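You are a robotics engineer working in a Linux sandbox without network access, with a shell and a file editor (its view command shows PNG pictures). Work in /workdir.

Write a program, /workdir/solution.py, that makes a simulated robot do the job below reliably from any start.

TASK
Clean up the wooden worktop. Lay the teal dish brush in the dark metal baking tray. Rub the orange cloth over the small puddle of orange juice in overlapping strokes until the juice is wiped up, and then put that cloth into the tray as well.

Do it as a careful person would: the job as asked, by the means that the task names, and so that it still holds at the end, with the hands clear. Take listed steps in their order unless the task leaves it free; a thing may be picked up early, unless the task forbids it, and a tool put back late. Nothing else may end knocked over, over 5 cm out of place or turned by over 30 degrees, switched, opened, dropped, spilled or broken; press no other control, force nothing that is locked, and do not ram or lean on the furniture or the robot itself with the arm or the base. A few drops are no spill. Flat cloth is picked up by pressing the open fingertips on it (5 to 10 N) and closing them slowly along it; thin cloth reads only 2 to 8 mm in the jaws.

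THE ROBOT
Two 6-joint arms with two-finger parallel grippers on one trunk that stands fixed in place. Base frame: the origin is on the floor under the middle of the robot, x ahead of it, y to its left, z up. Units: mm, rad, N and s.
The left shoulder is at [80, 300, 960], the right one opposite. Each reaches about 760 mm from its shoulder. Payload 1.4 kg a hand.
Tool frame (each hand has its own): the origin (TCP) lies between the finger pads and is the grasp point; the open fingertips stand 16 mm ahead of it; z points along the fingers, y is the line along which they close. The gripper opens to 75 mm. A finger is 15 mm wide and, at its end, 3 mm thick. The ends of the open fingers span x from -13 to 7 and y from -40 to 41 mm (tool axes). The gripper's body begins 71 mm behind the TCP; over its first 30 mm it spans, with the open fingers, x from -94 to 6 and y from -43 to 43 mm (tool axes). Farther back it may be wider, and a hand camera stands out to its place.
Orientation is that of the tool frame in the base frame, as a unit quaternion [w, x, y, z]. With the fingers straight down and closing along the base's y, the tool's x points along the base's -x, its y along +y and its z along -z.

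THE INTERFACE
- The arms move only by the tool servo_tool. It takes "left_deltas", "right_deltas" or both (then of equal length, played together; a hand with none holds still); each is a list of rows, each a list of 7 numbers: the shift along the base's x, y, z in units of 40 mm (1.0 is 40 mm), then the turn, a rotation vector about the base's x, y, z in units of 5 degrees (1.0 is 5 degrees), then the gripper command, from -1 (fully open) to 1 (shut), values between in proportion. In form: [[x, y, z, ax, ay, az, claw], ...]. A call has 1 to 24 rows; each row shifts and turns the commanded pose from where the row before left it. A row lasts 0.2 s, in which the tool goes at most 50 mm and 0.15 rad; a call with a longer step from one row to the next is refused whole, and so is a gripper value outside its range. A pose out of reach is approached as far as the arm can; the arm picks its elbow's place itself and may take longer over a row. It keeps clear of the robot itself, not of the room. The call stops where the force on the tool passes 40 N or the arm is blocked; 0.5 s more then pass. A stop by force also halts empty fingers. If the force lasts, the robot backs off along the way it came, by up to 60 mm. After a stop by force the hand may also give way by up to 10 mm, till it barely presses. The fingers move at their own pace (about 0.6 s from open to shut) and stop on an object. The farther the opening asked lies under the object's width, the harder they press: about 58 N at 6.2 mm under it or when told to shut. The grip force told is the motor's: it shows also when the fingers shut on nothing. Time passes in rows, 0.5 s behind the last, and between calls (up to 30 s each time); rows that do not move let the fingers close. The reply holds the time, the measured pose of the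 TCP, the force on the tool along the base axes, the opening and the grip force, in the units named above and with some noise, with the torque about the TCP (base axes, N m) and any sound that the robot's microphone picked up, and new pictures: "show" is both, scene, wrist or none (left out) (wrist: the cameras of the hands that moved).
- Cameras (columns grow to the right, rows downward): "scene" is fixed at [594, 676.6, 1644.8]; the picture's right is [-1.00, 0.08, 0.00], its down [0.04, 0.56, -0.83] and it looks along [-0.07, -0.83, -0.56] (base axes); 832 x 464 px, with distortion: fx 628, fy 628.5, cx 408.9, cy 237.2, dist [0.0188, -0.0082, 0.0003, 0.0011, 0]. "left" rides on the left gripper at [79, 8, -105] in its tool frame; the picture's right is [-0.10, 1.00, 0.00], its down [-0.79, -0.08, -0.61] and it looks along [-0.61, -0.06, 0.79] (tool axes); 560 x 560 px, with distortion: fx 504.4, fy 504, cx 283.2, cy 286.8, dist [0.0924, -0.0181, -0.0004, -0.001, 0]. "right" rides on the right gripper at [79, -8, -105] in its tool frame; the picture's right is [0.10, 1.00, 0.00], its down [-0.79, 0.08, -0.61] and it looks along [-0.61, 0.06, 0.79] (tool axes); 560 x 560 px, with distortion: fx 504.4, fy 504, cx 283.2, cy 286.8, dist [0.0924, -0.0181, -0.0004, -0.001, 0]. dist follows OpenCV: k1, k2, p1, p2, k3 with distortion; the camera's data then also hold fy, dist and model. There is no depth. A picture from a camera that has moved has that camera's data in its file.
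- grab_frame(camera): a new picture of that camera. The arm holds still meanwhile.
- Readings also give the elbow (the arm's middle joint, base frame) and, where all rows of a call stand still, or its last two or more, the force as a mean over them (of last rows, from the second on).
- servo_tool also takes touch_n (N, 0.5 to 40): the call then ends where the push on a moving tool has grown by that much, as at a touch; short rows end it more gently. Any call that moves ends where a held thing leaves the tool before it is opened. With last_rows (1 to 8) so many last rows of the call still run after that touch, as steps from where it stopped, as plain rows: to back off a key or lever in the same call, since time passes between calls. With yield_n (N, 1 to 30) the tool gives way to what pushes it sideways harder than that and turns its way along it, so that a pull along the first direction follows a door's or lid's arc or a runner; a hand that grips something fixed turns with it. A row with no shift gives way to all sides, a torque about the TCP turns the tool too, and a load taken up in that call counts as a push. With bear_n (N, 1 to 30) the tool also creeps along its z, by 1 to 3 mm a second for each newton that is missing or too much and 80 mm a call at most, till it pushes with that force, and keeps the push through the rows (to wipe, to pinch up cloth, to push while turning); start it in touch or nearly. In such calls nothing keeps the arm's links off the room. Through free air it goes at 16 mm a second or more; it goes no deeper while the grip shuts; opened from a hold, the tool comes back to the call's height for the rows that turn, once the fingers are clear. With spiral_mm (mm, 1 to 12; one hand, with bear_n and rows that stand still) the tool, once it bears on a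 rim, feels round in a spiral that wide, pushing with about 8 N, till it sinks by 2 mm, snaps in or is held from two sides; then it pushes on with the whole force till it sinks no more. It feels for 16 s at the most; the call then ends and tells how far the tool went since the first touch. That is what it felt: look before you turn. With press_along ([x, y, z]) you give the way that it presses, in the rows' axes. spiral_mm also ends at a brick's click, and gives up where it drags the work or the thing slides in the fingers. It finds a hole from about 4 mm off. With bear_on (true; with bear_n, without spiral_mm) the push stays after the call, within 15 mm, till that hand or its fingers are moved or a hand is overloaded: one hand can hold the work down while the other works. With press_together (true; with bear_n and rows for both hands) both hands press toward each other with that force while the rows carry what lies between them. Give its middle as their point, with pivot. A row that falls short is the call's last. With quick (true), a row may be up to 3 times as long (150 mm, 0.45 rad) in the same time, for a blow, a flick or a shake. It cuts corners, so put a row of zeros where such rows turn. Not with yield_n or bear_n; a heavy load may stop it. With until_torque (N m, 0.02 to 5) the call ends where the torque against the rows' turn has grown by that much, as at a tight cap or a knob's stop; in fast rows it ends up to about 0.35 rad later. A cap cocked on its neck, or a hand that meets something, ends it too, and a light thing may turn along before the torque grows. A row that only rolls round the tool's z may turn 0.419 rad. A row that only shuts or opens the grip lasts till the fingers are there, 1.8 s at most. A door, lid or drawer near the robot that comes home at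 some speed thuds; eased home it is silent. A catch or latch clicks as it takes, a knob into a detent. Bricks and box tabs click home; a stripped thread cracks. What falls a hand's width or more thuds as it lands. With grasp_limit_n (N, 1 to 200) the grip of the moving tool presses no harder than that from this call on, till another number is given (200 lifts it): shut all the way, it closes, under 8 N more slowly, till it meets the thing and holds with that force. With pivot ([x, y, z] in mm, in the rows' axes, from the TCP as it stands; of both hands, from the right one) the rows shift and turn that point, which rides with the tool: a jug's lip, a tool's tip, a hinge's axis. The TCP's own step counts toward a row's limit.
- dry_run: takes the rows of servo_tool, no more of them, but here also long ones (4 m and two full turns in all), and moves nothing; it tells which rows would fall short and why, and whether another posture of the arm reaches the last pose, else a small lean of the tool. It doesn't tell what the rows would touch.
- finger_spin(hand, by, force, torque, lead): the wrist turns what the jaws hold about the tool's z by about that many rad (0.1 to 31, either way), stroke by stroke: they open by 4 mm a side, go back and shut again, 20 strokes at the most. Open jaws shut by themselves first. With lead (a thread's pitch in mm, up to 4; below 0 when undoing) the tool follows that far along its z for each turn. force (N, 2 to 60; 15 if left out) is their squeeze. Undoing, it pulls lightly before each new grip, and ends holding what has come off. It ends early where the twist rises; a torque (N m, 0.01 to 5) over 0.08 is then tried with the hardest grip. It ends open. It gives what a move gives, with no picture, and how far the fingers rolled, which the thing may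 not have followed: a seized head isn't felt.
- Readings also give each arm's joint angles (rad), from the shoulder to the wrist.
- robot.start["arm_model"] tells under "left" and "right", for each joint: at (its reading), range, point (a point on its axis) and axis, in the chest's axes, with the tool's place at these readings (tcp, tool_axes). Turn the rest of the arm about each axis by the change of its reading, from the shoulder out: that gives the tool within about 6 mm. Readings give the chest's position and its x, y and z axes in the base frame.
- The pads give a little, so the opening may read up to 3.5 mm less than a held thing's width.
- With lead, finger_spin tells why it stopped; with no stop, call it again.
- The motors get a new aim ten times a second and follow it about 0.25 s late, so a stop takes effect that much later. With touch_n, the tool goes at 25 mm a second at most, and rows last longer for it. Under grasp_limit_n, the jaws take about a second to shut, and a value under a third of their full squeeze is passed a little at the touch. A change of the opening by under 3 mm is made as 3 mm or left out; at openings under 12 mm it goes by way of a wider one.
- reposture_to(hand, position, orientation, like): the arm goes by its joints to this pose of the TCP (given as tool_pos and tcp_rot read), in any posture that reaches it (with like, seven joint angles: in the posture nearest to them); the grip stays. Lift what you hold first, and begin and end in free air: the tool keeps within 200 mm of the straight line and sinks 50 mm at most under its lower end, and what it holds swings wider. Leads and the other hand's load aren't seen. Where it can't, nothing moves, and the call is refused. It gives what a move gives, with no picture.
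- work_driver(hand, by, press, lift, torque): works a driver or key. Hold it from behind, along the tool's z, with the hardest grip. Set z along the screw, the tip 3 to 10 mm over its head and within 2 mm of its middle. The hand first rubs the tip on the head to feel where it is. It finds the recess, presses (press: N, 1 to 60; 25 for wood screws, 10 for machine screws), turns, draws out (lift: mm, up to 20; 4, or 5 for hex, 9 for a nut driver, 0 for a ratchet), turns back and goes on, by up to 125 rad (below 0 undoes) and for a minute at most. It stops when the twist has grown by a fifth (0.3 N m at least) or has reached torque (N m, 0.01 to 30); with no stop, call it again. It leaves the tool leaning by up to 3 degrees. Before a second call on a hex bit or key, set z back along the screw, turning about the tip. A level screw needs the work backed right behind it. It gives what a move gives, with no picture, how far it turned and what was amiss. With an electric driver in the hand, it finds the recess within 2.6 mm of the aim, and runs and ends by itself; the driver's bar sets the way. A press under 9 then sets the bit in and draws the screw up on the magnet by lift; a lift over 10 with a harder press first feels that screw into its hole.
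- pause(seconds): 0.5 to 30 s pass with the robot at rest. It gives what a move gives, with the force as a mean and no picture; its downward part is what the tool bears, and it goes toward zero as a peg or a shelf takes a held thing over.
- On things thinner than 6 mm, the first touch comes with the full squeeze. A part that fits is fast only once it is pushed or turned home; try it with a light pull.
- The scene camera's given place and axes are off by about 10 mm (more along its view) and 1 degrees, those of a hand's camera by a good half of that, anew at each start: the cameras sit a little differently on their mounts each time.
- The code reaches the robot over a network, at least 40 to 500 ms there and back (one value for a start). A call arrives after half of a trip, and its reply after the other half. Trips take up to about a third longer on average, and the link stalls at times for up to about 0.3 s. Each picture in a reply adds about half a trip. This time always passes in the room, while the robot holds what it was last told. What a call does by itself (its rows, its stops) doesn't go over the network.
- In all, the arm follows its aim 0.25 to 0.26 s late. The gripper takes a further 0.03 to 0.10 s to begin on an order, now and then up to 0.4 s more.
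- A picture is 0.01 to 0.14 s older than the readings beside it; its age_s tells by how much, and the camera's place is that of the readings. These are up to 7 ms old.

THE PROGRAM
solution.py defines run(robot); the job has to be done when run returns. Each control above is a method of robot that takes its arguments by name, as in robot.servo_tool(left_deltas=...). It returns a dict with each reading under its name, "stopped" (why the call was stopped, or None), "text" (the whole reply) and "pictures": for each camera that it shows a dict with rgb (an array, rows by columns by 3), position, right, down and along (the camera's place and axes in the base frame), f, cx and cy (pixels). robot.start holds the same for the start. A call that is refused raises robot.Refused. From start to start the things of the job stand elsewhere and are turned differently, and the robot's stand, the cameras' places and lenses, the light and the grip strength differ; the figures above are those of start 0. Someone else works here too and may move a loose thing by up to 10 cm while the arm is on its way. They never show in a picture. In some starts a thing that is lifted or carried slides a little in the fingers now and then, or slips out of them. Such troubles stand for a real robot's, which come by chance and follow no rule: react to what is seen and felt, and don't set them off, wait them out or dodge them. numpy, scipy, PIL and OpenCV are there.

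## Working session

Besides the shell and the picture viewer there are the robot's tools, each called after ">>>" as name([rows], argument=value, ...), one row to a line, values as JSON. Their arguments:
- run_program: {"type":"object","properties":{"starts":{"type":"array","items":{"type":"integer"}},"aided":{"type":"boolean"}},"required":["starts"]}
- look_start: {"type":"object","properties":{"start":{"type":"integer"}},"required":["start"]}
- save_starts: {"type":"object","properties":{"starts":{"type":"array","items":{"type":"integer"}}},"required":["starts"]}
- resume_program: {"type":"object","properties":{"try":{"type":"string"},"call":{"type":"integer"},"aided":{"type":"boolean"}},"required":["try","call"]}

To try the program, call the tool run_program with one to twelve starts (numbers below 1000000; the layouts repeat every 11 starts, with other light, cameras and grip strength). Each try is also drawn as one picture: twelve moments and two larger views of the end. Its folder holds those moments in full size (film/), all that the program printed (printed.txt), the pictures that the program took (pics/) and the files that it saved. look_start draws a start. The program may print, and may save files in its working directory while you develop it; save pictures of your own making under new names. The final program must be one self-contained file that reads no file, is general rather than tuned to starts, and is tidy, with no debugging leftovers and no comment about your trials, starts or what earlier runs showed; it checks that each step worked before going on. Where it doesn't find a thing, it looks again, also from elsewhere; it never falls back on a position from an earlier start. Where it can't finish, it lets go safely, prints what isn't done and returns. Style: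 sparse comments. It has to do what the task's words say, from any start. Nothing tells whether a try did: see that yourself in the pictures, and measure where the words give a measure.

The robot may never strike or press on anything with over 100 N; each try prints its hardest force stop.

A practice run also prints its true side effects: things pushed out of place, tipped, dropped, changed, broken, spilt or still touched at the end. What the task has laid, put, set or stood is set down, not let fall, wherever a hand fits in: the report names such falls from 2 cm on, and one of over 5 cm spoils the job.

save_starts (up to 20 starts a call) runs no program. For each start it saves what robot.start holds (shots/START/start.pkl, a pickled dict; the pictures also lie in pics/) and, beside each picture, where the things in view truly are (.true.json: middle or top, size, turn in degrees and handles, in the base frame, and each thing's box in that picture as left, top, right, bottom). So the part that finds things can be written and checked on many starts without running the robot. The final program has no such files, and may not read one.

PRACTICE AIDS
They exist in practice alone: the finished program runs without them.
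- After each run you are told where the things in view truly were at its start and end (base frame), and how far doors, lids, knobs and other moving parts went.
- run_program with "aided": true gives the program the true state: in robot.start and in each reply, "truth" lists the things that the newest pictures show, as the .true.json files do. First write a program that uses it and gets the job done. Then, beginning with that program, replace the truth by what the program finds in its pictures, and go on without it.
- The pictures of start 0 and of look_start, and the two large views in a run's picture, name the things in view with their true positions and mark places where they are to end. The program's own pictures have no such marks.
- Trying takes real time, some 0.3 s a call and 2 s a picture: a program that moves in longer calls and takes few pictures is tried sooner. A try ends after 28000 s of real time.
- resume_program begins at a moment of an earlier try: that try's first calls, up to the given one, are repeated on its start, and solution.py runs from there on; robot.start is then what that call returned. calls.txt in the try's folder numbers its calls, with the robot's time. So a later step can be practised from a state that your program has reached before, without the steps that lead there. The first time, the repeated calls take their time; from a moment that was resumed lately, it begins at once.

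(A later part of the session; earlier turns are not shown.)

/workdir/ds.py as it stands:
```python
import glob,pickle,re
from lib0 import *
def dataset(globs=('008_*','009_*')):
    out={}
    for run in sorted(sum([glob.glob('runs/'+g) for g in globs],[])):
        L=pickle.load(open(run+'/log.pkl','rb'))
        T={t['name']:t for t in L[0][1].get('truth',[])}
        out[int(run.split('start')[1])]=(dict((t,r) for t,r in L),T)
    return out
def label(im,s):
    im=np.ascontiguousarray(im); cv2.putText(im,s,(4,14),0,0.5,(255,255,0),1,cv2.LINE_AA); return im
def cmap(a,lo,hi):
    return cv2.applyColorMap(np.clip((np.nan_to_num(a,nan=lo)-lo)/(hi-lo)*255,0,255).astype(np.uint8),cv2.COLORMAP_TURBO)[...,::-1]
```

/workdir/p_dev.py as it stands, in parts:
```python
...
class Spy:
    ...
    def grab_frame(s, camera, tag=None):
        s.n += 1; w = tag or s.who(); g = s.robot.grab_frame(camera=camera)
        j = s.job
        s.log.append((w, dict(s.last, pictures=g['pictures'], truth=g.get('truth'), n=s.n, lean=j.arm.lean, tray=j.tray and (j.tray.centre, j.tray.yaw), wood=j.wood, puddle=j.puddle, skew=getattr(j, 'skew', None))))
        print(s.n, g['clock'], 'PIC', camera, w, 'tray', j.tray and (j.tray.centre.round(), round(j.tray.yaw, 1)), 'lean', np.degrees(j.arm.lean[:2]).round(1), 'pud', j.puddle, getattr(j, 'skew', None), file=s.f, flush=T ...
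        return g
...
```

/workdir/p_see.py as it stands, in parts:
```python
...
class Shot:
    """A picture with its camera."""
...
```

```bash
cd /workdir && cat p_dev.py && cat mk.sh && cat p_arm.py
```

```text
import pickle, sys, traceback
_run = run
class Spy:
    def __init__(s, robot):
        s.robot, s.start, s.Refused, s.log, s.n, s.f = robot, robot.start, robot.Refused, [('start', robot.start)], 0, open('notes.txt', 'w')
        s.last = robot.start; s.job = None
    def who(s):
        fr, names = sys._getframe(2), []
        while fr:
            me = fr.f_locals.get('self')
            if isinstance(me, Job): s.job = me
            if isinstance(me, (Job, Arm)) and fr.f_code.co_name not in ('play', 'follow', 'work', 'persist', 'swing', 'look', 'move'): names.append(fr.f_code.co_name)
            fr = fr.f_back
        return '/'.join(names[::-1][-3:])
    def servo_tool(s, **k):
        s.n += 1; w = s.who(); r = s.last = s.robot.servo_tool(**k); h = 'left' if 'left_deltas' in k else 'right'
        a = s.job.arm if h == 'right' else s.job.helper; p = np.array(r[h + '_tool_pos'])
        R = Rotation.from_quat(np.roll(r[h + '_tcp_rot'], -1)).as_matrix()
        print(s.n, r['clock'], h[0], w, p, 'lag', np.round(p - a.aim), 'tilt %.0f' % np.degrees(np.arccos(-R[2, 2])), 'F', np.round(r[h + '_contact_force']), 'w', r[h + '_width'], r[h + '_grip_force'], (r['stopped'] or '')[:90], 'REACH' if 'out of reach' in r['text'] else '', file=s.f, flush=True)
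        if w.split('/')[-1:] and any(w.endswith(x) for x in EXTRA) and h == 'right':
            for c in EXTRA_CAMS: s.grab_frame(camera=c, tag='x_' + w)
        return r
    def grab_frame(s, camera, tag=None):
        s.n += 1; w = tag or s.who(); g = s.robot.grab_frame(camera=camera)
        j = s.job
        s.log.append((w, dict(s.last, pictures=g['pictures'], truth=g.get('truth'), n=s.n, lean=j.arm.lean, tray=j.tray and (j.tray.centre, j.tray.yaw), wood=j.wood, puddle=j.puddle, skew=getattr(j, 'skew', None))))
        print(s.n, g['clock'], 'PIC', camera, w, 'tray', j.tray and (j.tray.centre.round(), round(j.tray.yaw, 1)), 'lean', np.degrees(j.arm.lean[:2]).round(1), 'pud', j.puddle, getattr(j, 'skew', None), file=s.f, flush=True)
        return g
EXTRA, EXTRA_CAMS = (), ('right',)
def run(robot):
    spy = Spy(robot)
    try: _run(spy)
    finally: pickle.dump(spy.log, open('log.pkl', 'wb'))
#!/bin/sh
# mk.sh [dev [extra.py]]: builds solution.py from its parts
cat p_arm.py p_see.py p_job.py > solution.py
if [ "$1" = dev ]; then cat p_dev.py $2 >> solution.py; fi
python3 -m py_compile solution.py && rm -rf __pycache__/solution*
import contextlib
import copy
import itertools

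import cv2
import numpy as np
from scipy import ndimage
from scipy.optimize import least_squares, minimize
from scipy.spatial.transform import Rotation

TOP = 920.0
FRONT = 380.0
WORKTOP = np.array([620.0, -250.0])
SHOULDER = np.array([80.0, -300.0])
UP = np.array([0.0, 0.0, 1.0])
STIFFNESS = np.array([150.0, 150.0, 150.0, 15.0, 15.0, 15.0])


class GiveUp(Exception):
    """The job can't be finished."""


class Setback(Exception):
    """A step went wrong and has to begin anew."""


def turn(vector):
    return Rotation.from_rotvec(vector).as_matrix()


def turn_between(start, end):
    return Rotation.from_matrix(end @ start.T).as_rotvec()


def tool_rot(heading, tilt):
    """Jaws level, fingers leaning `tilt` degrees from straight down toward `heading`."""
    return turn(np.radians(heading) * UP) @ turn([0, -np.radians(tilt), 0]) @ np.diag([-1.0, 1.0, -1.0])


def at(xy, z):
    return np.array([xy[0], xy[1], z], float)


def unit(degrees):
    return np.array([np.cos(np.radians(degrees)), np.sin(np.radians(degrees))])


def bearing(vector):
    return np.degrees(np.arctan2(vector[1], vector[0]))


class Chain:
    """Kinematics of one arm."""

    def __init__(self, start, hand):
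        model = start['arm_model'][hand]
        origin, axes = np.array(start['chest position']), np.array(start['chest axes']).T
        self.live = [i for i, (lo, hi) in enumerate(model['range']) if hi > lo]
        self.rest = np.array(model['at'])[self.live]
        self.lo, self.hi = (np.array(model['range'])[self.live] + [0.06, -0.06]).T
        self.lo[2] = 0.5  # the elbow stays a little bent
        self.point = np.array(model['point'])[self.live] @ axes.T + origin
        axis = np.array(model['axis'])[self.live] @ axes.T
        self.axis = axis / np.linalg.norm(axis, axis=1)[:, None]
        self.tcp = axes @ model['tcp'] + origin
        self.tool = axes @ Rotation.from_matrix(np.array(model['tool_axes']).T).as_matrix()

    def forward(self, q):
        rot, shift, points, axes = np.eye(3), np.zeros(3), [], []
        for p, a, joint in zip(self.point, self.axis, turn(self.axis * (q - self.rest)[:, None])):
            points.append(rot @ p + shift)
            axes.append(rot @ a)
            shift = shift + rot @ (p - joint @ p)
            rot = rot @ joint
        return rot @ self.tcp + shift, rot @ self.tool, np.array(points), np.array(axes)

    def solve(self, pos, rot, q):
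        """Joints for the nearest reachable pose (the lean gives way first), and the miss."""
        q = np.clip(q, self.lo, self.hi)
        for _ in range(40):
            p, r, points, axes = self.forward(q)
            error = np.r_[pos - p, 40 * turn_between(r, rot)]
            jac = np.hstack([np.cross(axes, p - points), 40 * axes]).T
            pull = jac.T @ error
            jac[:, ((q <= self.lo) & (pull < 0)) | ((q >= self.hi) & (pull > 0))] = 0
            step = np.linalg.solve(jac.T @ jac + 10 * np.eye(6), jac.T @ error)
            if np.abs(step).max() < 1e-4:
                break
            q = np.clip(q + step * min(1, 0.3 / np.abs(step).max()), self.lo, self.hi)
        return q, np.linalg.norm(error)


class Arm:
    """One arm. It is soft, so the commanded pose is tracked apart from the measured one."""

    def __init__(self, robot, hand):
        self.robot, self.hand, self.state = robot, hand, robot.start
        self.chain = Chain(robot.start, hand)
        self.base = self.chain.point[0, :2]
        self.opening = 75.0
        self.lean = np.zeros(3)  # how the hand truly leans against its reading, at heading 0
        self.sync()
        shot = robot.start['pictures'][hand]
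        self.lens = self.rot.T @ (shot['position'] - self.pos)
        self.gaze = self.rot.T @ (shot['along'] - 0.33 * shot['down']) / np.hypot(1, 0.33)
        self.rest = at(self.pos - [25, 0, 0], TOP + 120), tool_rot(0, 20)

    @property
    def pos(self):
        return np.array(self.state[self.hand + '_tool_pos'])

    @property
    def rot(self):
        return Rotation.from_quat(np.roll(self.state[self.hand + '_tcp_rot'], -1)).as_matrix()

    @property
    def width(self):
        return self.state[self.hand + '_width']

    @property
    def joints(self):
        return np.array(self.state[self.hand + '_joint angles'])[self.chain.live]

    @property
    def holding(self):
        return self.opening == 0 and self.width > 1.5

    def sync(self):
        self.aim, self.aim_rot = self.pos, self.rot

    def heading(self, point):
        return bearing(point[:2] - self.base)

    def seed(self, point):
        swivel = self.chain.axis[0, 2] * np.radians(self.heading(point))
        return np.array([swivel, 0.5, 1.1, 1.0, np.pi / 2, 0.0])

    def reaches(self, pos, rot):
        return self.chain.solve(pos, rot, self.seed(pos))[1] < 0.3

    def least_tilt(self, *places):
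        """The most upright hand that reaches these (position, heading) pairs and keeps its camera off the top."""
        for tilt in range(26, 45, 2):
            if all(self.reaches(pos, tool_rot(heading, tilt)) for pos, heading in places):
                return tilt
        return None

    def level(self, pos, heading, tilt):
        """Like tool_rot, but with the jaws truly level."""
        ahead = at(unit(heading), 0)
        lean = turn(np.radians(self.heading(pos)) * UP) @ self.lean
        return turn(-(lean @ ahead) * ahead) @ tool_rot(heading, tilt)

    def look(self):
        reply = self.robot.grab_frame(camera=self.hand)
        shot = Shot(reply['pictures'][self.hand])
        shot.mount(self.pos, self.rot, self.width)
        return shot.tipped(turn(np.radians(self.heading(self.pos)) * UP) @ self.lean)

    def learn_lean(self, shot):
        self.lean = turn(-np.radians(self.heading(self.pos)) * UP) @ shot.lean

    def play(self, rows):
        for i in range(0, len(rows), 24):
            part = {self.hand + '_deltas': [[float(v) for v in row] for row in rows[i:i + 24]]}
            self.state = self.robot.servo_tool(show='none', **part)
            if self.state['stopped'] or 'out of reach' in self.state['text']:
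                self.sync()
                raise Setback(self.state['stopped'] or 'a pose was out of reach')

    def row(self, shift=(0, 0, 0), twist=(0, 0, 0)):
        return [*np.divide(shift, 40), *np.degrees(twist) / 5, 1 - self.opening / 37.5]

    def follow(self, joint_path):
        rows = []
        for q in joint_path:
            pos, rot = self.chain.forward(q)[:2]
            shift, twist = pos - self.aim, turn_between(self.aim_rot, rot)
            n = int(max(np.linalg.norm(shift) / 48, np.linalg.norm(twist) / 0.145)) + 1
            rows += [self.row(shift / n, twist / n)] * n
            self.aim, self.aim_rot = pos, rot
        self.play(rows)

    def swing(self, goal):
        """Joint by joint, for large turns in free air."""
        q = self.chain.solve(self.aim, self.aim_rot, self.joints)[0]
        n = int(np.abs((goal - q) / [0.07, 0.07, 0.1, 0.12, 0.12, 0.13]).max()) + 1
        self.follow(np.linspace(q, goal, n + 1)[1:])

    def swing_to(self, pos, rot):
        self.swing(self.chain.solve(pos, rot, self.seed(pos))[0])

    def move(self, *poses, step=30.0):
        """Straight lines through (position, rotation) pairs."""
        q, path, last, last_rot = self.joints, [], self.aim, self.aim_rot
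        for pos, rot in poses:
            twist = turn_between(last_rot, rot)
            n = int(max(np.linalg.norm(pos - last) / step, np.linalg.norm(twist) / 0.12)) + 1
            for t in np.arange(1, n + 1) / n:
                q = self.chain.solve(last + t * (pos - last), turn(t * twist) @ last_rot, q)[0]
                path.append(q)
            last, last_rot = pos, rot
        self.follow(path)

    def settle(self, pos, rot, step=15.0):
        """Moves there, then makes up once for what friction held back."""
        self.move((pos, rot), step=step)
        if np.linalg.norm(pos - self.pos) > 4:
            self.move((pos + np.clip(pos - self.pos, -15, 15), rot))

    def grip(self, *openings):
        rows = []
        for self.opening in openings:
            rows.append(self.row())
        self.play(rows + [self.row()])

    def pushing(self, pos, rot, force):
        """The command that holds the tool at this pose while it exerts this force."""
        q = self.chain.solve(pos, rot, self.joints)[0]
        p, _, points, axes = self.chain.forward(q)
        return self.chain.forward(q + np.cross(axes, p - points) @ force / 1000 / STIFFNESS)[:2]

    def touch_down(self, xy, rot):
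        """Lowers the tool until it no longer follows. Gives the command at which it just touches."""
        place, least, last = at(xy, self.aim[2]), np.inf, self.pos[2]
        while place[2] > TOP - 25:
            place[2] -= 6
            self.move(self.pushing(place, rot, -2 * UP), step=8)
            lag = self.pos[2] - place[2]
            if lag > least + 6 and last - self.pos[2] < 2.5:
                return at(place, self.pos[2] - least)
            least, last = min(least, lag), self.pos[2]
            place[:2] += np.clip(0.5 * (xy - self.pos[:2]), -2, 2)
        raise Setback('no surface was felt')

    def view(self, target, distance, across=None):
        """Swings to a view of the target in the part of the picture that the fingers leave free.

        `across` is the bearing that the picture's width should take.
        """
        easy = self.seed(target)
        across = self.heading(target) + 90 if across is None else across

        def cost(q):
            pos, rot = self.chain.forward(q)[:2]
            gaze, lens = rot @ self.gaze, pos + rot @ self.lens
            return np.r_[(lens + distance * gaze - target) / 4, 4 * gaze[:2], max(0, TOP + 85 - pos[2]) / 4,
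                         8 * rot[:2, 1] @ unit(across + 90), (q - easy) * [0, 0.5, 0.5, 0.5, 2, 2]]

        self.swing(least_squares(cost, easy, bounds=(self.chain.lo, self.chain.hi), xtol=1e-3).x)
        return self.look()
```

```bash
cd /workdir && cat p_see.py
```

```text
def disc(radius):
    return cv2.getStructuringElement(cv2.MORPH_ELLIPSE, (2 * int(radius) + 1,) * 2)


def grown(mask, radius):
    return cv2.dilate(mask.astype(np.uint8), disc(radius)) > 0


def shrunk(mask, radius):
    return ~grown(~mask, radius)


def patches(mask):
    labels, count = ndimage.label(mask)
    sizes = np.bincount(labels.ravel())[1:]
    return [labels == i + 1 for i in np.argsort(-sizes)[:12]]


def summed(values, kernel):
    return cv2.filter2D(values.astype(np.float32), -1, kernel.astype(np.float32), borderType=cv2.BORDER_CONSTANT)


class Colours:
    """Sorts pixels by colour. Wood, cloth and juice are all warm; the last two are a little redder."""

    def __init__(self, rgb):
        red, green, blue = np.moveaxis(np.log(rgb + 6), -1, 0)
        self.chroma = red - blue
        self.hue = (red - green) / np.maximum(self.chroma, 0.05)
        self.light = red
        self.warm = (self.chroma > 0.25) & (self.hue > 0.2) & (self.hue < 0.62) & (rgb[..., 0] > 42)
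        self.dark = (np.abs(self.chroma) < 0.25) & (np.abs(red - green) < 0.2) & (rgb.max(-1) < 90)
        self.teal = (green - red > 0.35) & (np.abs(green - blue - 0.04) < 0.15)

    def redness(self, wood):
        return (self.hue - np.percentile(self.hue[wood], 35)) * self.chroma


class Shot:
    """A picture with its camera."""

    def __init__(self, data):
        self.rgb = cv2.GaussianBlur(data['rgb'].astype(np.float32), (0, 0), 1)
        self.eye = np.array(data['position'], float)
        self.axes = np.array([data['right'], data['down'], data['along']], float)
        self.matrix = np.array([[data['f'], 0, data['cx']], [0, data['fy'], data['cy']], [0, 0, 1]], float)
        self.dist = np.array(data['dist'], float)
        self.fingers = np.zeros(self.rgb.shape[:2], np.uint8)
        self.pivot, self.lean = None, np.zeros(3)

    def mount(self, pos, rot, width):
        """Makes it a hand's picture: marks where the gripper may show."""
        self.pivot = pos
        outline = np.array([(10, -8, 26), (10, 8, 26), (0, -10, -70), (12, 35, -45), (0, 45, -70)]) + [0, width / 2, 0]
        for side in (-1, 1):
            seen = (pos + outline * [1, side, 1] @ rot.T - self.eye) @ self.axes.T @ self.matrix.T
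            cv2.fillConvexPoly(self.fingers, cv2.convexHull((seen[:, :2] / seen[:, 2:]).astype(np.int32)), 1)
        self.fingers[int(0.76 * len(self.fingers)):] = 1

    def tipped(self, lean, rise=0.0):
        """The same picture, its camera turned about the tool by the rotation vector `lean`."""
        shot = copy.copy(self)
        shot.eye = self.pivot + turn(lean) @ (self.eye - self.pivot) + rise * UP
        shot.axes, shot.lean = self.axes @ turn(lean).T, self.lean + lean
        return shot

    def rays(self, pixels):
        flat = cv2.undistortPoints(pixels.astype(np.float32)[:, None], self.matrix, self.dist)[:, 0]
        return np.c_[flat, np.ones(len(flat))] @ self.axes

    def pixels(self, points):
        x, y, z = np.moveaxis((points - self.eye) @ self.axes.T, -1, 0)
        x, y = x / np.maximum(z, 1), y / np.maximum(z, 1)
        r2 = x * x + y * y
        k1, k2, p1, p2, k3 = self.dist
        bulge = 1 + r2 * (k1 + r2 * (k2 + r2 * k3))
        u = (x * bulge + 2 * p1 * x * y + p2 * (r2 + 2 * x * x)) * self.matrix[0, 0] + self.matrix[0, 2]
        v = (y * bulge + 2 * p2 * x * y + p1 * (r2 + 2 * y * y)) * self.matrix[1, 1] + self.matrix[1, 2]
        return [np.where((z > 1) & (r2 < 1.5), c, -99).astype(np.float32) for c in (u, v)]


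class Plan(Colours):
    """A picture redrawn as a square map of the level plane at height z."""

    def __init__(self, shot, z, middle, reach, cell, blur=0.0):
        steps = np.arange(-reach, reach + cell, cell)
        self.xy = np.stack(np.meshgrid(steps, steps, indexing='ij'), -1) + middle
        self.cell = cell
        u, v = shot.pixels(np.dstack([self.xy, np.full(self.xy.shape[:2], z)]))
        rgb = cv2.remap(shot.rgb, u, v, cv2.INTER_LINEAR, borderMode=cv2.BORDER_REPLICATE)
        super().__init__(cv2.GaussianBlur(rgb, (0, 0), blur / cell) if blur else rgb)
        covered = (shot.fingers > 0) & (shot.rgb.max(-1) < 75)
        self.seen = cv2.remap((~covered).astype(np.uint8), u, v, cv2.INTER_NEAREST) > 0
        for mask in (self.warm, self.dark, self.teal):
            mask &= self.seen


class Tray:
    HALF = np.array([158.0, 108.0])
    RIM = TOP + 20

    def __init__(self, centre, yaw):
        self.centre, self.yaw = np.array(centre, float), (yaw + 90) % 180 - 90
        self.axes = np.array([unit(self.yaw), unit(self.yaw + 90)])

    def local(self, xy):
        return (xy - self.centre) @ self.axes.T

    def world(self, local):
        return self.centre + local @ self.axes

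    def beyond(self, xy):
        """How far points lie outside the rim's outer edge; negative inside."""
        over = np.abs(self.local(xy)) - self.HALF + 18
        return np.linalg.norm(np.maximum(over, 0), axis=-1) + np.minimum(over.max(-1), 0) - 18


def match_tray(shot):
    """The best place for a dark rectangle with wood around it."""
    plan = Plan(shot, Tray.RIM - 5, WORKTOP, 600, 6)
    steps = np.arange(-222, 223, 6)
    grid = np.stack(np.meshgrid(steps, steps, indexing='ij'), -1)
    inner = plan.dark - 2.0 * plan.warm
    outer = plan.warm - (0.5 if shot.pivot is None else 1.5) * plan.dark
    best = 0.5, None
    for yaw in range(-90, 90, 6):
        gap = Tray((0, 0), yaw).beyond(grid)
        inside, ring = (gap < -3) * np.where(gap > -30, 1.0, 0.2), (gap > 6) & (gap < 30)
        score = summed(inner, inside / inside.sum()) + summed(outer, ring / ring.sum())
        score[np.abs(plan.xy[..., 0] - FRONT - 300) > 200] = 0
        if score.max() > best[0]:
            best = score.max(), Tray(plan.xy.reshape(-1, 2)[score.argmax()], yaw)
    return best[1]


def fit_tray(shot):
    """Fits the tray's outline in a hand's picture, which also tells how the hand truly leans.

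    Gives the tray and the shot with its camera put right, or None.
    """
    colours = Colours(shot.rgb)
    dark = grown(shrunk(colours.dark, 2), 2)
    edge = dark & ~shrunk(dark, 1) & grown(colours.chroma > 0.35, 3) & (shot.fingers == 0)
    if edge.sum() < 300:
        return None
    rays = shot.rays(np.argwhere(edge)[::3, ::-1])

    def righted(x):
        return shot.tipped(np.radians([x[3], x[4], 0]), x[5])

    def gaps(x, rays):
        tray, eye, rays = Tray(x[:2], x[2]), righted(x).eye, rays @ turn(np.radians([x[3], x[4], 0])).T
        far = (eye[2] - np.array([[Tray.RIM], [TOP]])) / np.maximum(-rays[:, 2], 0.05)
        rim, foot = eye[:2] + far[..., None] * rays[:, :2]
        return np.minimum(tray.beyond(rim), tray.beyond(foot) + 13) * shot.matrix[0, 0] / far[0]

    def cost(x, rays, scale):
        return np.r_[30 * np.arctan(gaps(x, rays) / scale) / len(rays) ** 0.5, x[3:] / [3, 3, 8]]

    best = 100, None
    for nod in (0, -4, 4):
        x = np.r_[0, 0, 0, nod * unit(bearing(shot.axes[2]) + 90), 0]
        guess = match_tray(righted(x))
        if guess is None:
            continue
        x[:3] = *guess.centre, guess.yaw
        for scale in (30, 10, 3):
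            near = rays[np.abs(gaps(x, rays)) < 3 * scale]
            if len(near) > 20:
                x = least_squares(cost, x, args=(near, scale), x_scale=[5, 5, 1, 1, 1, 3], ftol=1e-4).x
        support = np.exp(-(gaps(x, rays) / 3) ** 2).sum()
        if support > best[0]:
            best = support, (Tray(x[:2], x[2]), righted(x))
    return best[1]


class Brush:
    """What a picture shows of the brush. Its axis points away from the robot."""
    LENGTH = 240.0
    LEVEL, TAIL, HEAD = TOP + 22, TOP + 11, TOP + 28

    def __init__(self, plan, mask, eye):
        self.fit(plan.xy[mask])
        self.near_end_seen = plan.seen[np.linalg.norm(plan.xy - self.ends[0], axis=-1) < 7].all()
        along = (self.points - self.ends[0]) @ self.axis
        widths = np.bincount((along // 6).astype(int).clip(0))
        self.head_far = np.flatnonzero(widths > 0.75 * widths.max()).mean() > len(widths) / 2
        from_head = self.length - along if self.head_far else along
        height = np.interp(from_head, [50, self.LENGTH], [self.HEAD, self.TAIL])
        self.fit(eye[:2] + (self.points - eye[:2]) * ((eye[2] - height) / (eye[2] - self.LEVEL))[:, None])

    def fit(self, points):
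        middle = points.mean(0)
        axis = np.linalg.svd(points - middle, full_matrices=False)[2][0]
        slices = ((points - middle) @ axis // 6).astype(int)
        centres = np.array([points[slices == i].mean(0) for i in np.unique(slices)], np.float32)
        line = cv2.fitLine(centres, cv2.DIST_FAIR, 1, 0.01, 0.001).ravel().astype(float)
        self.points, self.axis = points, line[:2] * np.copysign(1, line[:2] @ (middle - SHOULDER))
        along = (points - line[2:]) @ self.axis
        self.ends = line[2:] + np.outer([along.min(), along.max()], self.axis)
        self.length, self.breadth = np.ptp(along), np.ptp(points @ unit(bearing(self.axis) + 90))

    def spot(self, along):
        """The point that far from the near end."""
        hidden = 0 if self.near_end_seen else max(25, self.LENGTH - self.length)
        return self.ends[0] + self.axis * (along - hidden)


def find_brush(shot):
    plan = Plan(shot, Brush.LEVEL, WORKTOP, 560, 2)
    teal = grown(shrunk(plan.teal, 1), 1) & (plan.xy[..., 0] > FRONT)
    for patch in patches(grown(teal, 6)):
        if (patch & teal).sum() * plan.cell ** 2 > 900:
            brush = Brush(plan, patch & teal, shot.eye)
            if 80 < brush.length < 380 and brush.breadth < min(75, brush.length / 2):
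                return brush
    return None


def match_cloth(shot):
    """The middle of a cloth-sized patch that is redder and lighter than the wood around it."""
    plan = Plan(shot, TOP + 4, WORKTOP, 600, 4)
    warm = shrunk(plan.warm & (plan.xy[..., 0] > FRONT), 2)
    if warm.sum() < 1000:
        return None
    warm &= np.abs(plan.hue - np.median(plan.hue[warm])) < 0.1
    look = plan.redness(warm) + 0.08 * plan.light
    look = np.clip(look - np.median(look[warm]), -0.02, 0.04) * warm
    radius = np.hypot(*np.mgrid[-45:46, -45:46]) * plan.cell
    inside, ring = radius < 100, (radius > 120) & (radius < 180)
    shares = [summed(warm, kernel / kernel.sum()) for kernel in (inside, ring)]
    means = [summed(look, kernel / kernel.sum()) / (share + 1e-3) for kernel, share in zip((inside, ring), shares)]
    score = (means[0] - np.maximum(means[1], 0)) * np.clip(2 * shares[0] - 0.8, 0, 1) * np.clip(3 * shares[1], 0, 1)
    return plan.xy.reshape(-1, 2)[score.argmax()] if score.max() > 0.008 else None


def find_pinch(shot, near, wood, tray):
    """Points inside the cloth, nearest to the arm, from deep to shallow. `wood` is the wood's hue."""
    plan = Plan(shot, TOP + 4, near, 220, 2, blur=3)
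    warm = shrunk(plan.warm, 2)
    if not warm.any():
        return []
    look = (plan.hue - wood) * plan.chroma + 0.03 * (plan.light - np.median(plan.light[warm]))
    cloth = warm & ((look > 0.016) | (tray.beyond(plan.xy) < -6))
    cloth = grown(shrunk(grown(cloth, 2), 8), 6)
    distance = np.linalg.norm(plan.xy - near, axis=-1)
    pieces = [patch for patch in patches(cloth) if patch.sum() * plan.cell ** 2 > 4000]
    if not pieces:
        return []
    cloth = ndimage.binary_fill_holes(min(pieces, key=lambda patch: distance[patch].min()))
    depth = ndimage.distance_transform_edt(cloth) * plan.cell
    inners = [plan.xy[depth >= share * min(46, 0.8 * depth.max())] for share in (1, 0.75, 0.5)]
    return [inner[np.linalg.norm(inner - SHOULDER, axis=1).argmin()] for inner in inners]


def wet_rims(shot, near, reach):
    """Marks thin pale, reddish lines: the rims of puddles and drops. Also gives where wood shows."""
    plan = Plan(shot, TOP + 1, near, reach, 1.25)
    warm = shrunk(plan.warm, 2)
    if warm.sum() < 500:
        return plan, np.zeros_like(warm), warm
    look = (plan.redness(warm) - 0.2 * plan.chroma) * warm
    fine, wide = (ndimage.gaussian_filter(look, s) / (ndimage.gaussian_filter(1.0 * warm, s) + 1e-4) for s in (1.2, 3.2))
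    ridge = (fine - wide) * warm
    noise = 1.5 * np.median(np.abs(ridge[warm]))
    labels, _ = ndimage.label(ridge > max(0.005, 2 * noise), np.ones((3, 3)))
    weight = np.bincount(labels.ravel(), ridge.ravel())
    return plan, (labels > 0) & (weight[labels] > max(0.15, 60 * noise)), warm


def find_puddle(shot, near, closed=0.85):
    """The middle and the radius of a wet rim of puddle size, of which at least that share shows."""
    plan, rims, warm = wet_rims(shot, near, 180)
    beside = grown(rims, 4) & warm
    radius = np.hypot(*np.mgrid[-40:41, -40:41]) * plan.cell
    best = closed, None
    for size in range(18, 48, 3):
        ring, core = np.abs(radius - size) < 1.5, radius < size - 12
        share = summed(warm, ring / ring.sum())
        score = summed(beside, ring / ring.sum()) / np.maximum(share, 0.7) - summed(beside | ~warm, core / core.sum())
        if score.max() > best[0]:
            centre = plan.xy.reshape(-1, 2)[score.argmax()]
            best = score.max(), plan.xy[rims & (np.linalg.norm(plan.xy - centre, axis=-1) < size + 11)]
    outline = best[1]
    return None if outline is None else ((outline.max(0) + outline.min(0)) / 2, np.ptp(outline, axis=0).max() / 2)


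def find_drops(shot, near, reach):
    """Points of the wet rims within reach of `near`; None if the wood there doesn't show."""
    plan, rims, warm = wet_rims(shot, near, reach + 60)
    distance = np.linalg.norm(plan.xy - near, axis=-1)
    if warm[distance < 25].mean() < 0.6:
        return None
    drops = [plan.xy[patch] for patch in patches(grown(rims, 1)) if np.median(distance[patch]) < reach]
    return np.concatenate(drops + [np.zeros((0, 2))])


def cloth_on_rim(shot, tray):
    """How many mm of the tray's rim are covered by cloth."""
    plan = Plan(shot, Tray.RIM + 2, tray.centre, 210, 2)
    gap = tray.beyond(plan.xy)
    return (plan.warm & (gap > -9) & (gap < -5)).sum() * plan.cell ** 2 / 4


def cloth_in_tray(shot, tray):
    """The middle of the cloth that lies within the tray's rim, or None."""
    plan = Plan(shot, TOP + 10, tray.centre, 210, 2)
    cloth = plan.warm & (tray.beyond(plan.xy) < -20)
    return plan.xy[cloth].mean(0) if cloth.sum() * plan.cell ** 2 > 4000 else None
```

```bash
cd /workdir && cat p_job.py; cat v2.py; cat dv.py
```

```text
class Job:
    """The right arm does the work; the left one only lends its camera."""

    def __init__(self, robot):
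        self.robot = robot
        self.arm, self.helper = Arm(robot, 'right'), Arm(robot, 'left')
        self.tray = self.wood = self.puddle = self.last_seen = None
        self.rubs = 0
        self.undone = {'brush': 'the brush is not in the tray', 'juice': 'the juice is not wiped up',
                       'cloth': 'the cloth is not in the tray'}

    def work(self):
        for arm in (self.arm, self.helper):
            arm.move(arm.rest)
        self.persist(self.locate_tray, 3)
        self.persist(self.stow_brush, 7)
        self.persist(self.locate_puddle, 2)
        self.persist(self.wipe_and_stow_cloth, 8)

    def persist(self, step, tries):
        for _ in range(tries):
            try:
                return step()
            except Setback as setback:
                print(f'{step.__name__}: {setback}')
                self.let_go()
        raise GiveUp(f'{step.__name__} failed {tries} times')

    def let_go(self):
        """Sets down what the hand holds, where it is, and draws the hands back."""
        arm = self.arm
        with contextlib.suppress(Setback):
            if np.linalg.norm(self.helper.pos - self.helper.rest[0]) > 40:
                self.helper.swing_to(*self.helper.rest)
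        with contextlib.suppress(Setback):
            if arm.holding:
                if arm.pos[2] > TOP + 80:
                    self.lay_down(arm.pos[:2] - [50, 0], 0)
                else:
                    arm.touch_down(arm.pos[:2], arm.aim_rot)
        with contextlib.suppress(Setback):
            self.release(30 if arm.holding else arm.opening)

    def release(self, opening):
        arm = self.arm
        if arm.holding:
            arm.grip((arm.width + opening) / 2, opening)
        if arm.pos[2] < TOP + 90:
            clear = arm.pos + 25 * UP
            arm.move((clear, arm.aim_rot), (clear - 65 * arm.aim_rot[:, 2], arm.aim_rot), step=15)
        arm.grip(75)

    def search(self, finder):
        """Rough places of a thing: by the scene camera, then by the hand's camera along the worktop."""
        spots = [self.arm.base + 560 * unit(heading) for heading in (0, 25, -25, 45)]
        for spot in [None] + spots:
            shots = [] if spot is None else [self.arm.view(at(spot, TOP), 380)]
            shots.append(Shot(self.robot.grab_frame(camera='scene')['pictures']['scene']))
            for shot in shots:
                found = finder(shot)
                if found is not None:
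                    yield found

    def locate_tray(self):
        """Measures the tray from its near end; gives that picture."""
        for guess in itertools.chain([self.tray] if self.tray else [], self.search(match_tray)):
            for _ in range(3):
                fit = fit_tray(self.arm.view(at(guess.world([-135, 0]), TOP + 10), 290, guess.yaw + 90))
                if fit is None:
                    break
                tray, shot = fit
                if np.linalg.norm(tray.centre - guess.centre) < 25:
                    self.tray = tray
                    self.arm.learn_lean(shot)
                    if self.wood is None:
                        colours = Colours(shot.rgb)
                        self.wood = np.median(colours.hue[colours.warm & (colours.light > 4.2)])
                    return shot
                guess = tray
        raise Setback('the tray was not found')

    def plan_grasp(self, brush):
        """Where along the handle to grip, how wide to open and how far to tilt, clear of the tray's rim."""
        arm, tray, heading = self.arm, self.tray, bearing(brush.axis)
        plans = []
        for along in (80, 95, 110, 125, 140, 60) if brush.head_far else (85, 100, 115, 130, 145):
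            spot, goal = brush.spot(along), tray.world([along - Brush.LENGTH / 2 - 3, -52])
            tilt = arm.least_tilt((at(spot, TOP + 62), heading), (at(goal, TOP + 62), tray.yaw))
            for opening in (56, 46, 38, 30):
                reach = np.linspace(-1, 1, 9) * (opening / 2 + 5)
                swept = [spot + a * brush.axis + b * unit(heading + 90) for a in (-25, -5, 12) for b in reach]
                room = np.abs(tray.beyond(np.array(swept)) + 6).min() - 6
                worth = 3 * min(room, 9) + opening / 2 - abs(along - 80) / 5 - (tilt or 80)
                plans.append((worth, along, goal, opening, tilt or 44))
        return max(plans, key=lambda plan: plan[0])[1:]

    def approach_brush(self):
        """Brings the open hand to a place from which it sees the brush where it expects it."""
        arm = self.arm
        for brush in self.search(find_brush):
            for _ in range(5):
                along, goal, opening, tilt = self.plan_grasp(brush)
                rot = arm.level(brush.spot(along), bearing(brush.axis), tilt)
                arm.swing_to(at(brush.spot(45), TOP + 20) - 90 * rot[:, 2], rot)
                seen = find_brush(arm.look())
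                if seen is None:
                    break
                expected = np.linalg.norm(seen.spot(80) - brush.spot(80)) < 20 and seen.axis @ brush.axis > 0.98
                if expected and seen.near_end_seen:
                    seen.head_far = brush.head_far
                    return seen
                brush = seen
        raise Setback('the brush was not found')

    def stow_brush(self):
        arm = self.arm
        brush = self.approach_brush()
        along, goal, arm.opening, tilt = self.plan_grasp(brush)
        spot = brush.spot(along)
        rot = arm.level(spot, bearing(brush.axis), tilt)
        arm.move((at(spot, TOP + 20) - 70 * rot[:, 2], rot))
        arm.settle(at(spot, TOP + 55), rot)
        seen = find_brush(arm.look())
        if seen is None:
            raise Setback('the brush is gone')
        across = unit(bearing(seen.axis) + 90)
        miss = (seen.ends[0] - spot) @ across
        if abs(miss) > 14 or seen.axis @ brush.axis < 0.98:
            raise Setback('the brush has moved')
        spot = spot + miss * across
        touch = arm.touch_down(spot, rot)
        height = arm.pos[2]
        arm.move((at(touch, height + 5), rot))
        arm.grip(25, 0)
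        if not 8 < arm.width < 24:
            raise Setback('the handle was missed')
        arm.settle(at(spot, height + 42), rot, step=12)
        rot = arm.level(goal, self.tray.yaw, tilt)
        arm.settle(at(goal, height + 42), rot)
        if not arm.holding:
            raise Setback('the brush slipped out')
        touch = arm.touch_down(goal, rot)
        arm.move((touch, rot))
        self.release(38)
        laid = find_brush(self.locate_tray())
        if laid is None or laid.length < 150 or np.percentile(self.tray.beyond(laid.points), 99.5) > -6:
            raise Setback('the brush is not within the rim')
        del self.undone['brush']

    def locate_puddle(self):
        """Goes over the bare wood within reach, beginning between the cloth and the tray."""
        arm, tray = self.arm, self.tray
        self.last_seen = next(self.search(match_cloth), None)
        first = tray.centre if self.last_seen is None else (self.last_seen + tray.centre) / 2
        headings = arm.heading(first) + np.array([0, 14, -14, 28, -28, -42, -56])
        for radius, heading in itertools.product((510, 620), headings):
            spot = arm.base + radius * unit(heading)
            puddle = find_puddle(arm.view(at(spot, TOP), 260), spot, 0.8)
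            shot = puddle and arm.view(at(puddle[0], TOP), 230)
            puddle = shot and find_puddle(shot, puddle[0])
            if puddle:
                break
        else:
            raise Setback('the puddle was not found')
        self.puddle, self.radius = puddle
        plan = Plan(shot, Tray.RIM, self.puddle, 130, 2)
        self.obstacles = plan.xy[grown(shrunk(plan.dark, 2), 2) & (plan.xy[..., 0] > FRONT)]
        self.hang()
        puddle = find_puddle(self.helper.view(at(self.puddle, TOP), 290), self.puddle, 0.7)
        self.helper.swing_to(*self.helper.rest)
        self.skew = puddle[0] - self.puddle if puddle and np.linalg.norm(puddle[0] - self.puddle) < 60 else np.zeros(2)
        self.wet = np.array([self.puddle + self.radius * unit(a) for a in range(0, 360, 30)])

    def hang(self):
        """Holds the hand high over the tray, out of the other hand's way."""
        place = at(self.tray.world([-20, 0]), TOP + 255)
        pose = place, tool_rot(self.arm.heading(place), 70)
        if self.arm.holding:
            self.arm.move(pose, step=25)
        else:
            self.arm.swing_to(*pose)

    def approach_cloth(self):
        arm = self.arm

        def reachable(shot, near):
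            for spot in find_pinch(shot, near, self.wood, self.tray):
                tilt = arm.least_tilt((at(spot, TOP + 40), arm.heading(spot)))
                if tilt:
                    return spot, arm.level(spot, arm.heading(spot), tilt)
            return None

        for near in itertools.chain([] if self.last_seen is None else [self.last_seen], self.search(match_cloth)):
            near = near - 70 * unit(arm.heading(near))
            for _ in range(4):
                found = reachable(arm.view(at(near - 15 * unit(arm.heading(near)), TOP), 290), near)
                if found is None:
                    break
                near, rot = found
                arm.swing_to(at(near - 25 * unit(arm.heading(near)), TOP + 25) - 80 * rot[:, 2], rot)
                found = reachable(arm.look(), near)
                if found and np.linalg.norm(found[0] - near) < 35:
                    return found
                near = found[0] if found else near
        raise Setback('the cloth was not found within reach')

    def pinch_cloth(self):
        arm = self.arm
        spot, rot = self.approach_cloth()
        self.last_seen = spot + 50 * unit(arm.heading(spot))
        arm.move((at(spot, TOP + 25) - 60 * rot[:, 2], rot))
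        arm.settle(at(spot, TOP + 55), rot)
        touch = arm.touch_down(spot, rot)
        arm.move(arm.pushing(touch, rot, -7 * UP), step=8)
        arm.grip(60, 45, 30, 15, 0)
        arm.move((at(spot, arm.pos[2] + 28), rot), step=12)
        if not arm.holding:
            raise Setback('the cloth was missed')

    def carry(self, *poses, step):
        """Moves with the cloth, keeping track of where it would land."""
        try:
            self.arm.move(*poses, step=step)
        finally:
            self.last_seen = self.arm.pos[:2]
        if not self.arm.holding:
            raise Setback('the cloth slipped out')

    def lift_cloth(self):
        arm = self.arm
        spot, heading = arm.pos, arm.heading(arm.pos)
        self.carry((at(spot, max(spot[2], TOP + 50)), tool_rot(heading, 40)), (at(spot, TOP + 255), tool_rot(heading, 62)),
                   step=22)

    def clear_of_tray(self, spot, away):
        """Shifts a stroke's point until the fingers pass the tray's rim."""
        while len(self.obstacles) and np.linalg.norm(self.obstacles - spot, axis=1).min() < 12:
            spot = spot + away
        return spot

    def rub(self):
        """Rubs to and fro in overlapping lanes, from the open side of the wet place toward the tray."""
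        arm, tray = self.arm, self.tray
        along, away = tray.axes[0], tray.axes[1] * np.sign(tray.local(self.puddle)[1])
        wet = (self.wet - self.puddle) @ np.array([along, away]).T
        reach = np.linspace(min(wet[:, 0].min(), -self.radius) - 10, max(wet[:, 0].max(), self.radius) + 12, 8)
        outer, inner = max(wet[:, 1].max(), 0) + 12, min(wet[:, 1].min(), 0) + 10
        lanes = [[self.clear_of_tray(self.puddle + a * along + b * away, away) for a in reach]
                 for b in np.linspace(outer, inner, int((outer - inner) / 13) + 2)]
        start, heading = lanes[0][-1], arm.heading(self.puddle)
        rot = tool_rot(heading, arm.least_tilt(*[(at(lane[-1], TOP + 30), heading) for lane in lanes]) or 44)
        self.carry((at(start + 70 * away - 10 * along, TOP + 255), tool_rot(heading, 62)),
                   (at(start + 45 * away - 10 * along, TOP + 140), tool_rot(heading, 45)), (at(start, TOP + 55), rot), step=20)
        height = arm.touch_down(start, rot)[2]
        for lane in lanes:
            toward = [arm.pushing(at(spot, height), rot, at(-2 * along, -4)) for spot in lane[::-1]]
            back = [arm.pushing(at(spot, height), rot, at(2 * along, -4)) for spot in lane]
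            self.carry(*toward, *back, step=16)
        self.rubs += 1

    def check_juice(self):
        """Looks with the left hand while the right one holds the cloth aside."""
        near = self.puddle + self.skew
        drops = find_drops(self.helper.view(at(self.puddle, TOP), 290), near, self.radius + 25)
        self.helper.swing_to(*self.helper.rest)
        if drops is not None and len(drops):
            self.wet = drops - self.skew
        elif drops is not None:
            del self.undone['juice']

    def lay_down(self, end, heading):
        """Lowers the hanging cloth while drawing it toward the robot, so that it lies down lengthwise."""
        arm, ahead = self.arm, unit(heading)
        tilt = arm.least_tilt((at(end, TOP + 55), arm.heading(end))) or 44
        path = [(at(end + lead * ahead, TOP + z), t) for lead, z, t in ((95, 240, 75), (90, 170, 65), (50, 110, 50), (0, 55, tilt))]
        self.carry(*[(pos, tool_rot(arm.heading(pos), t)) for pos, t in path], step=15)
        rot = arm.aim_rot
        arm.move((arm.touch_down(end, rot) + 3 * UP, rot))

    def wipe_and_stow_cloth(self):
        self.pinch_cloth()
        self.lift_cloth()
        while 'juice' in self.undone and self.rubs < 4:
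            self.rub()
            self.lift_cloth()
            self.hang()
            self.check_juice()
        self.lay_down(self.tray.world([-70, 3]), self.tray.yaw)
        self.release(40)
        shot = self.locate_tray()
        self.last_seen = cloth_in_tray(shot, self.tray)
        if self.last_seen is None or cloth_on_rim(shot, self.tray) > 400:
            raise Setback('the cloth is not within the rim')
        del self.undone['cloth']


def run(robot):
    job = Job(robot)
    try:
        job.work()
    except (GiveUp, Setback, robot.Refused) as trouble:
        print('Stopping:', trouble)
        job.let_go()
    with contextlib.suppress(Setback):
        job.arm.swing_to(*job.arm.rest)
    print('Not done: ' + '; '.join(job.undone.values()) if job.undone else 'Done.')
import sys,glob
from lib0 import *
# usage: v2.py 'runglob' tag:cam,tag:cam cols scale [crop]
ims=[]
for run in sorted(sum([glob.glob('runs/'+g) for g in sys.argv[1].split(',')],[])):
    L=pickle.load(open(run+'/log.pkl','rb'))
    for tc in sys.argv[2].split(','):
        tag,cam=tc.split(':')
        for t,r in L:
            if t.split()[0]==tag and cam in r['pictures']:
                im=r['pictures'][cam]['rgb']; sc=float(sys.argv[4])
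                if len(sys.argv)>5:
                    l,tp,rr,b=map(int,sys.argv[5].split(',')); im=im[tp:b,l:rr]
                im=cv2.resize(np.ascontiguousarray(im),None,fx=sc,fy=sc,interpolation=cv2.INTER_AREA if sc<1 else cv2.INTER_CUBIC)
                cv2.putText(im,run.split('start')[1]+':'+t,(4,14),0,0.5,(255,255,0),1,cv2.LINE_AA); ims.append(im)
sheet(ims,int(sys.argv[3]),'pics/a.png')
from ds import *
exec(open('p_arm.py').read()+open('p_see.py').read())
np.set_printoptions(precision=1,suppress=True,linewidth=170)
def shot_of(r,cam,lean=None):
    s=Shot(r['pictures'][cam])
    if cam!='scene':
        s.mount(np.array(r[cam+'_tool_pos']),Rotation.from_quat(np.roll(r[cam+'_tcp_rot'],-1)).as_matrix(),r[cam+'_width'])
        if lean is not None: s=s.tipped(lean)
    return s
```

```bash
cd /workdir && sed -i "s/print(s.n, g\['clock'\], 'PIC'/print(s.n, s.last['clock'], 'PIC'/" p_dev.py && python3 - <<'E'
s=open('p_arm.py').read()
s=s.replace("""        reply = self.robot.grab_frame(camera=self.hand)
        shot = Shot(reply['pictures'][self.hand])
""","""        shot = Shot(self.robot.grab_frame(camera=self.hand)['pictures'][self.hand])
""")
open('p_arm.py','w').write(s)
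E
./mk.sh dev
```

```text
(no output)
```

>>> run_program(starts=[1,7])

```text
start 1: the program ran to its end; ended at 156 s after 86 calls; force stops 0; side effects: none; picture: runs/011_start1/film.png
truly, at the start (base frame, mm): dish brush middle [613.0, -376.0, 930.0], turned -14.0 degrees; baking tray middle [635.0, -212.0, 930.0], turned -180.0 degrees; orange face cloth middle [578.0, 72.0, 923.0], its own corners [[677.0, -32.0, 923.0], [683.0, 166.0, 923.0], [484.0, 172.0, 923.0], [478.0, -25.0, 923.0]], 100% lying open; blue flannel middle [578.0, -598.0, 923.0], its own corners [[709.0, -715.0, 924.0], [697.0, -476.0, 923.0], [455.0, -486.0, 923.0], [467.0, -725.0, 925.0]], 100% lying open; right laundry cupboard door middle [459.0, -499.0, 511.0], turned to 0.0 degrees (shut 0.0, open 100.0)
truly, at the end (base frame, mm): dish brush middle [633.0, -269.0, 934.0], turned 3.0 degrees; baking tray middle [635.0, -212.0, 930.0], turned -180.0 degrees; orange face cloth middle [631.0, -197.0, 938.0], its own corners [[639.0, -220.0, 929.0], [688.0, -189.0, 928.0], [629.0, -212.0, 933.0], [512.0, -218.0, 927.0]], 45% lying open; blue flannel middle [578.0, -598.0, 923.0], its own corners [[709.0, -715.0, 924.0], [697.0, -476.0, 923.0], [455.0, -486.0, 923.0], [467.0, -725.0, 925.0]], 100% lying open
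truly, parts that move: right laundry cupboard door turns from 0 (shut) to 100 (open) degrees: 0 at the start, 0 to 0 on the way, 0 at the end; lantern crank turns from 0 (shut) to 360 (open) degrees: -0 at the start, -0 to -0 on the way, -0 at the end; bottom counters drawer slides from 0 (shut) to 95 (open) mm: 0 at the start, 0 to 0 on the way, 0 at the end; middle counters drawer slides from 0 (shut) to 95 (open) mm: 0 at the start, 0 to 0 on the way, 0 at the end; bottom pads drawer slides from 0 (shut) to 95 (open) mm: 0 at the start, 0 to 0 on the way, 0 at the end; second green peg jaw turns from 0 (shut) to 15 (open) degrees: -0 at the start, -0 to -0 on the way, -0 at the end; top counters drawer slides from 0 (shut) to 95 (open) mm: 0 at the start, 0 to 0 on the way, 0 at the end; middle pads drawer slides from 0 (shut) to 95 (open) mm: 0 at the start, 0 to 0 on the way, 0 at the end
Done.

start 7: the program ran to its end; ended at 218 s after 110 calls; force stops 0; side effects: none; picture: runs/011_start7/film.png
truly, at the start (base frame, mm): dish brush middle [560.0, -368.0, 930.0], turned -180.0 degrees; baking tray middle [635.0, -162.0, 930.0], turned -180.0 degrees; orange face cloth middle [578.0, 122.0, 923.0], its own corners [[677.0, 18.0, 923.0], [683.0, 216.0, 923.0], [484.0, 222.0, 923.0], [478.0, 25.0, 923.0]], 100% lying open; blue flannel middle [578.0, -548.0, 923.0], its own corners [[709.0, -665.0, 924.0], [697.0, -426.0, 923.0], [455.0, -436.0, 923.0], [467.0, -675.0, 925.0]], 100% lying open; green rechargeable cell middle [630.0, -800.0, 944.0], turned 90.0 degrees; right laundry cupboard door middle [459.0, -449.0, 511.0], turned to 0.0 degrees (shut 0.0, open 100.0)
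truly, at the end (base frame, mm): dish brush middle [623.0, -223.0, 934.0], turned -177.0 degrees; baking tray middle [635.0, -162.0, 930.0], turned 180.0 degrees; orange face cloth middle [612.0, -140.0, 936.0], its own corners [[660.0, -195.0, 927.0], [660.0, -152.0, 926.0], [678.0, -167.0, 936.0], [490.0, -165.0, 935.0]], 45% lying open; blue flannel middle [578.0, -548.0, 923.0], its own corners [[709.0, -665.0, 924.0], [697.0, -426.0, 923.0], [455.0, -436.0, 923.0], [467.0, -675.0, 925.0]], 100% lying open; green rechargeable cell middle [630.0, -800.0, 944.0], turned 90.0 degrees
truly, parts that move: right laundry cupboard door turns from 0 (shut) to 100 (open) degrees: 0 at the start, 0 to 0 on the way, 0 at the end; lantern crank turns from 0 (shut) to 360 (open) degrees: -0 at the start, -0 to -0 on the way, -0 at the end; lantern button slides from 0 (shut) to 2 (open) mm: -0 at the start, -0 to -0 on the way, -0 at the end; bottom counters drawer slides from 0 (shut) to 95 (open) mm: 0 at the start, 0 to 0 on the way, 0 at the end; second green peg jaw turns from 0 (shut) to 15 (open) degrees: -0 at the start, -0 to -0 on the way, -0 at the end; middle counters drawer slides from 0 (shut) to 95 (open) mm: 0 at the start, 0 to 0 on the way, 0 at the end; bottom pads drawer slides from 0 (shut) to 95 (open) mm: 0 at the start, 0 to 0 on the way, 0 at the end; second blue peg jaw turns from 0 (shut) to 15 (open) degrees: -0 at the start, -0 to -0 on the way, -0 at the end
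Done.
```

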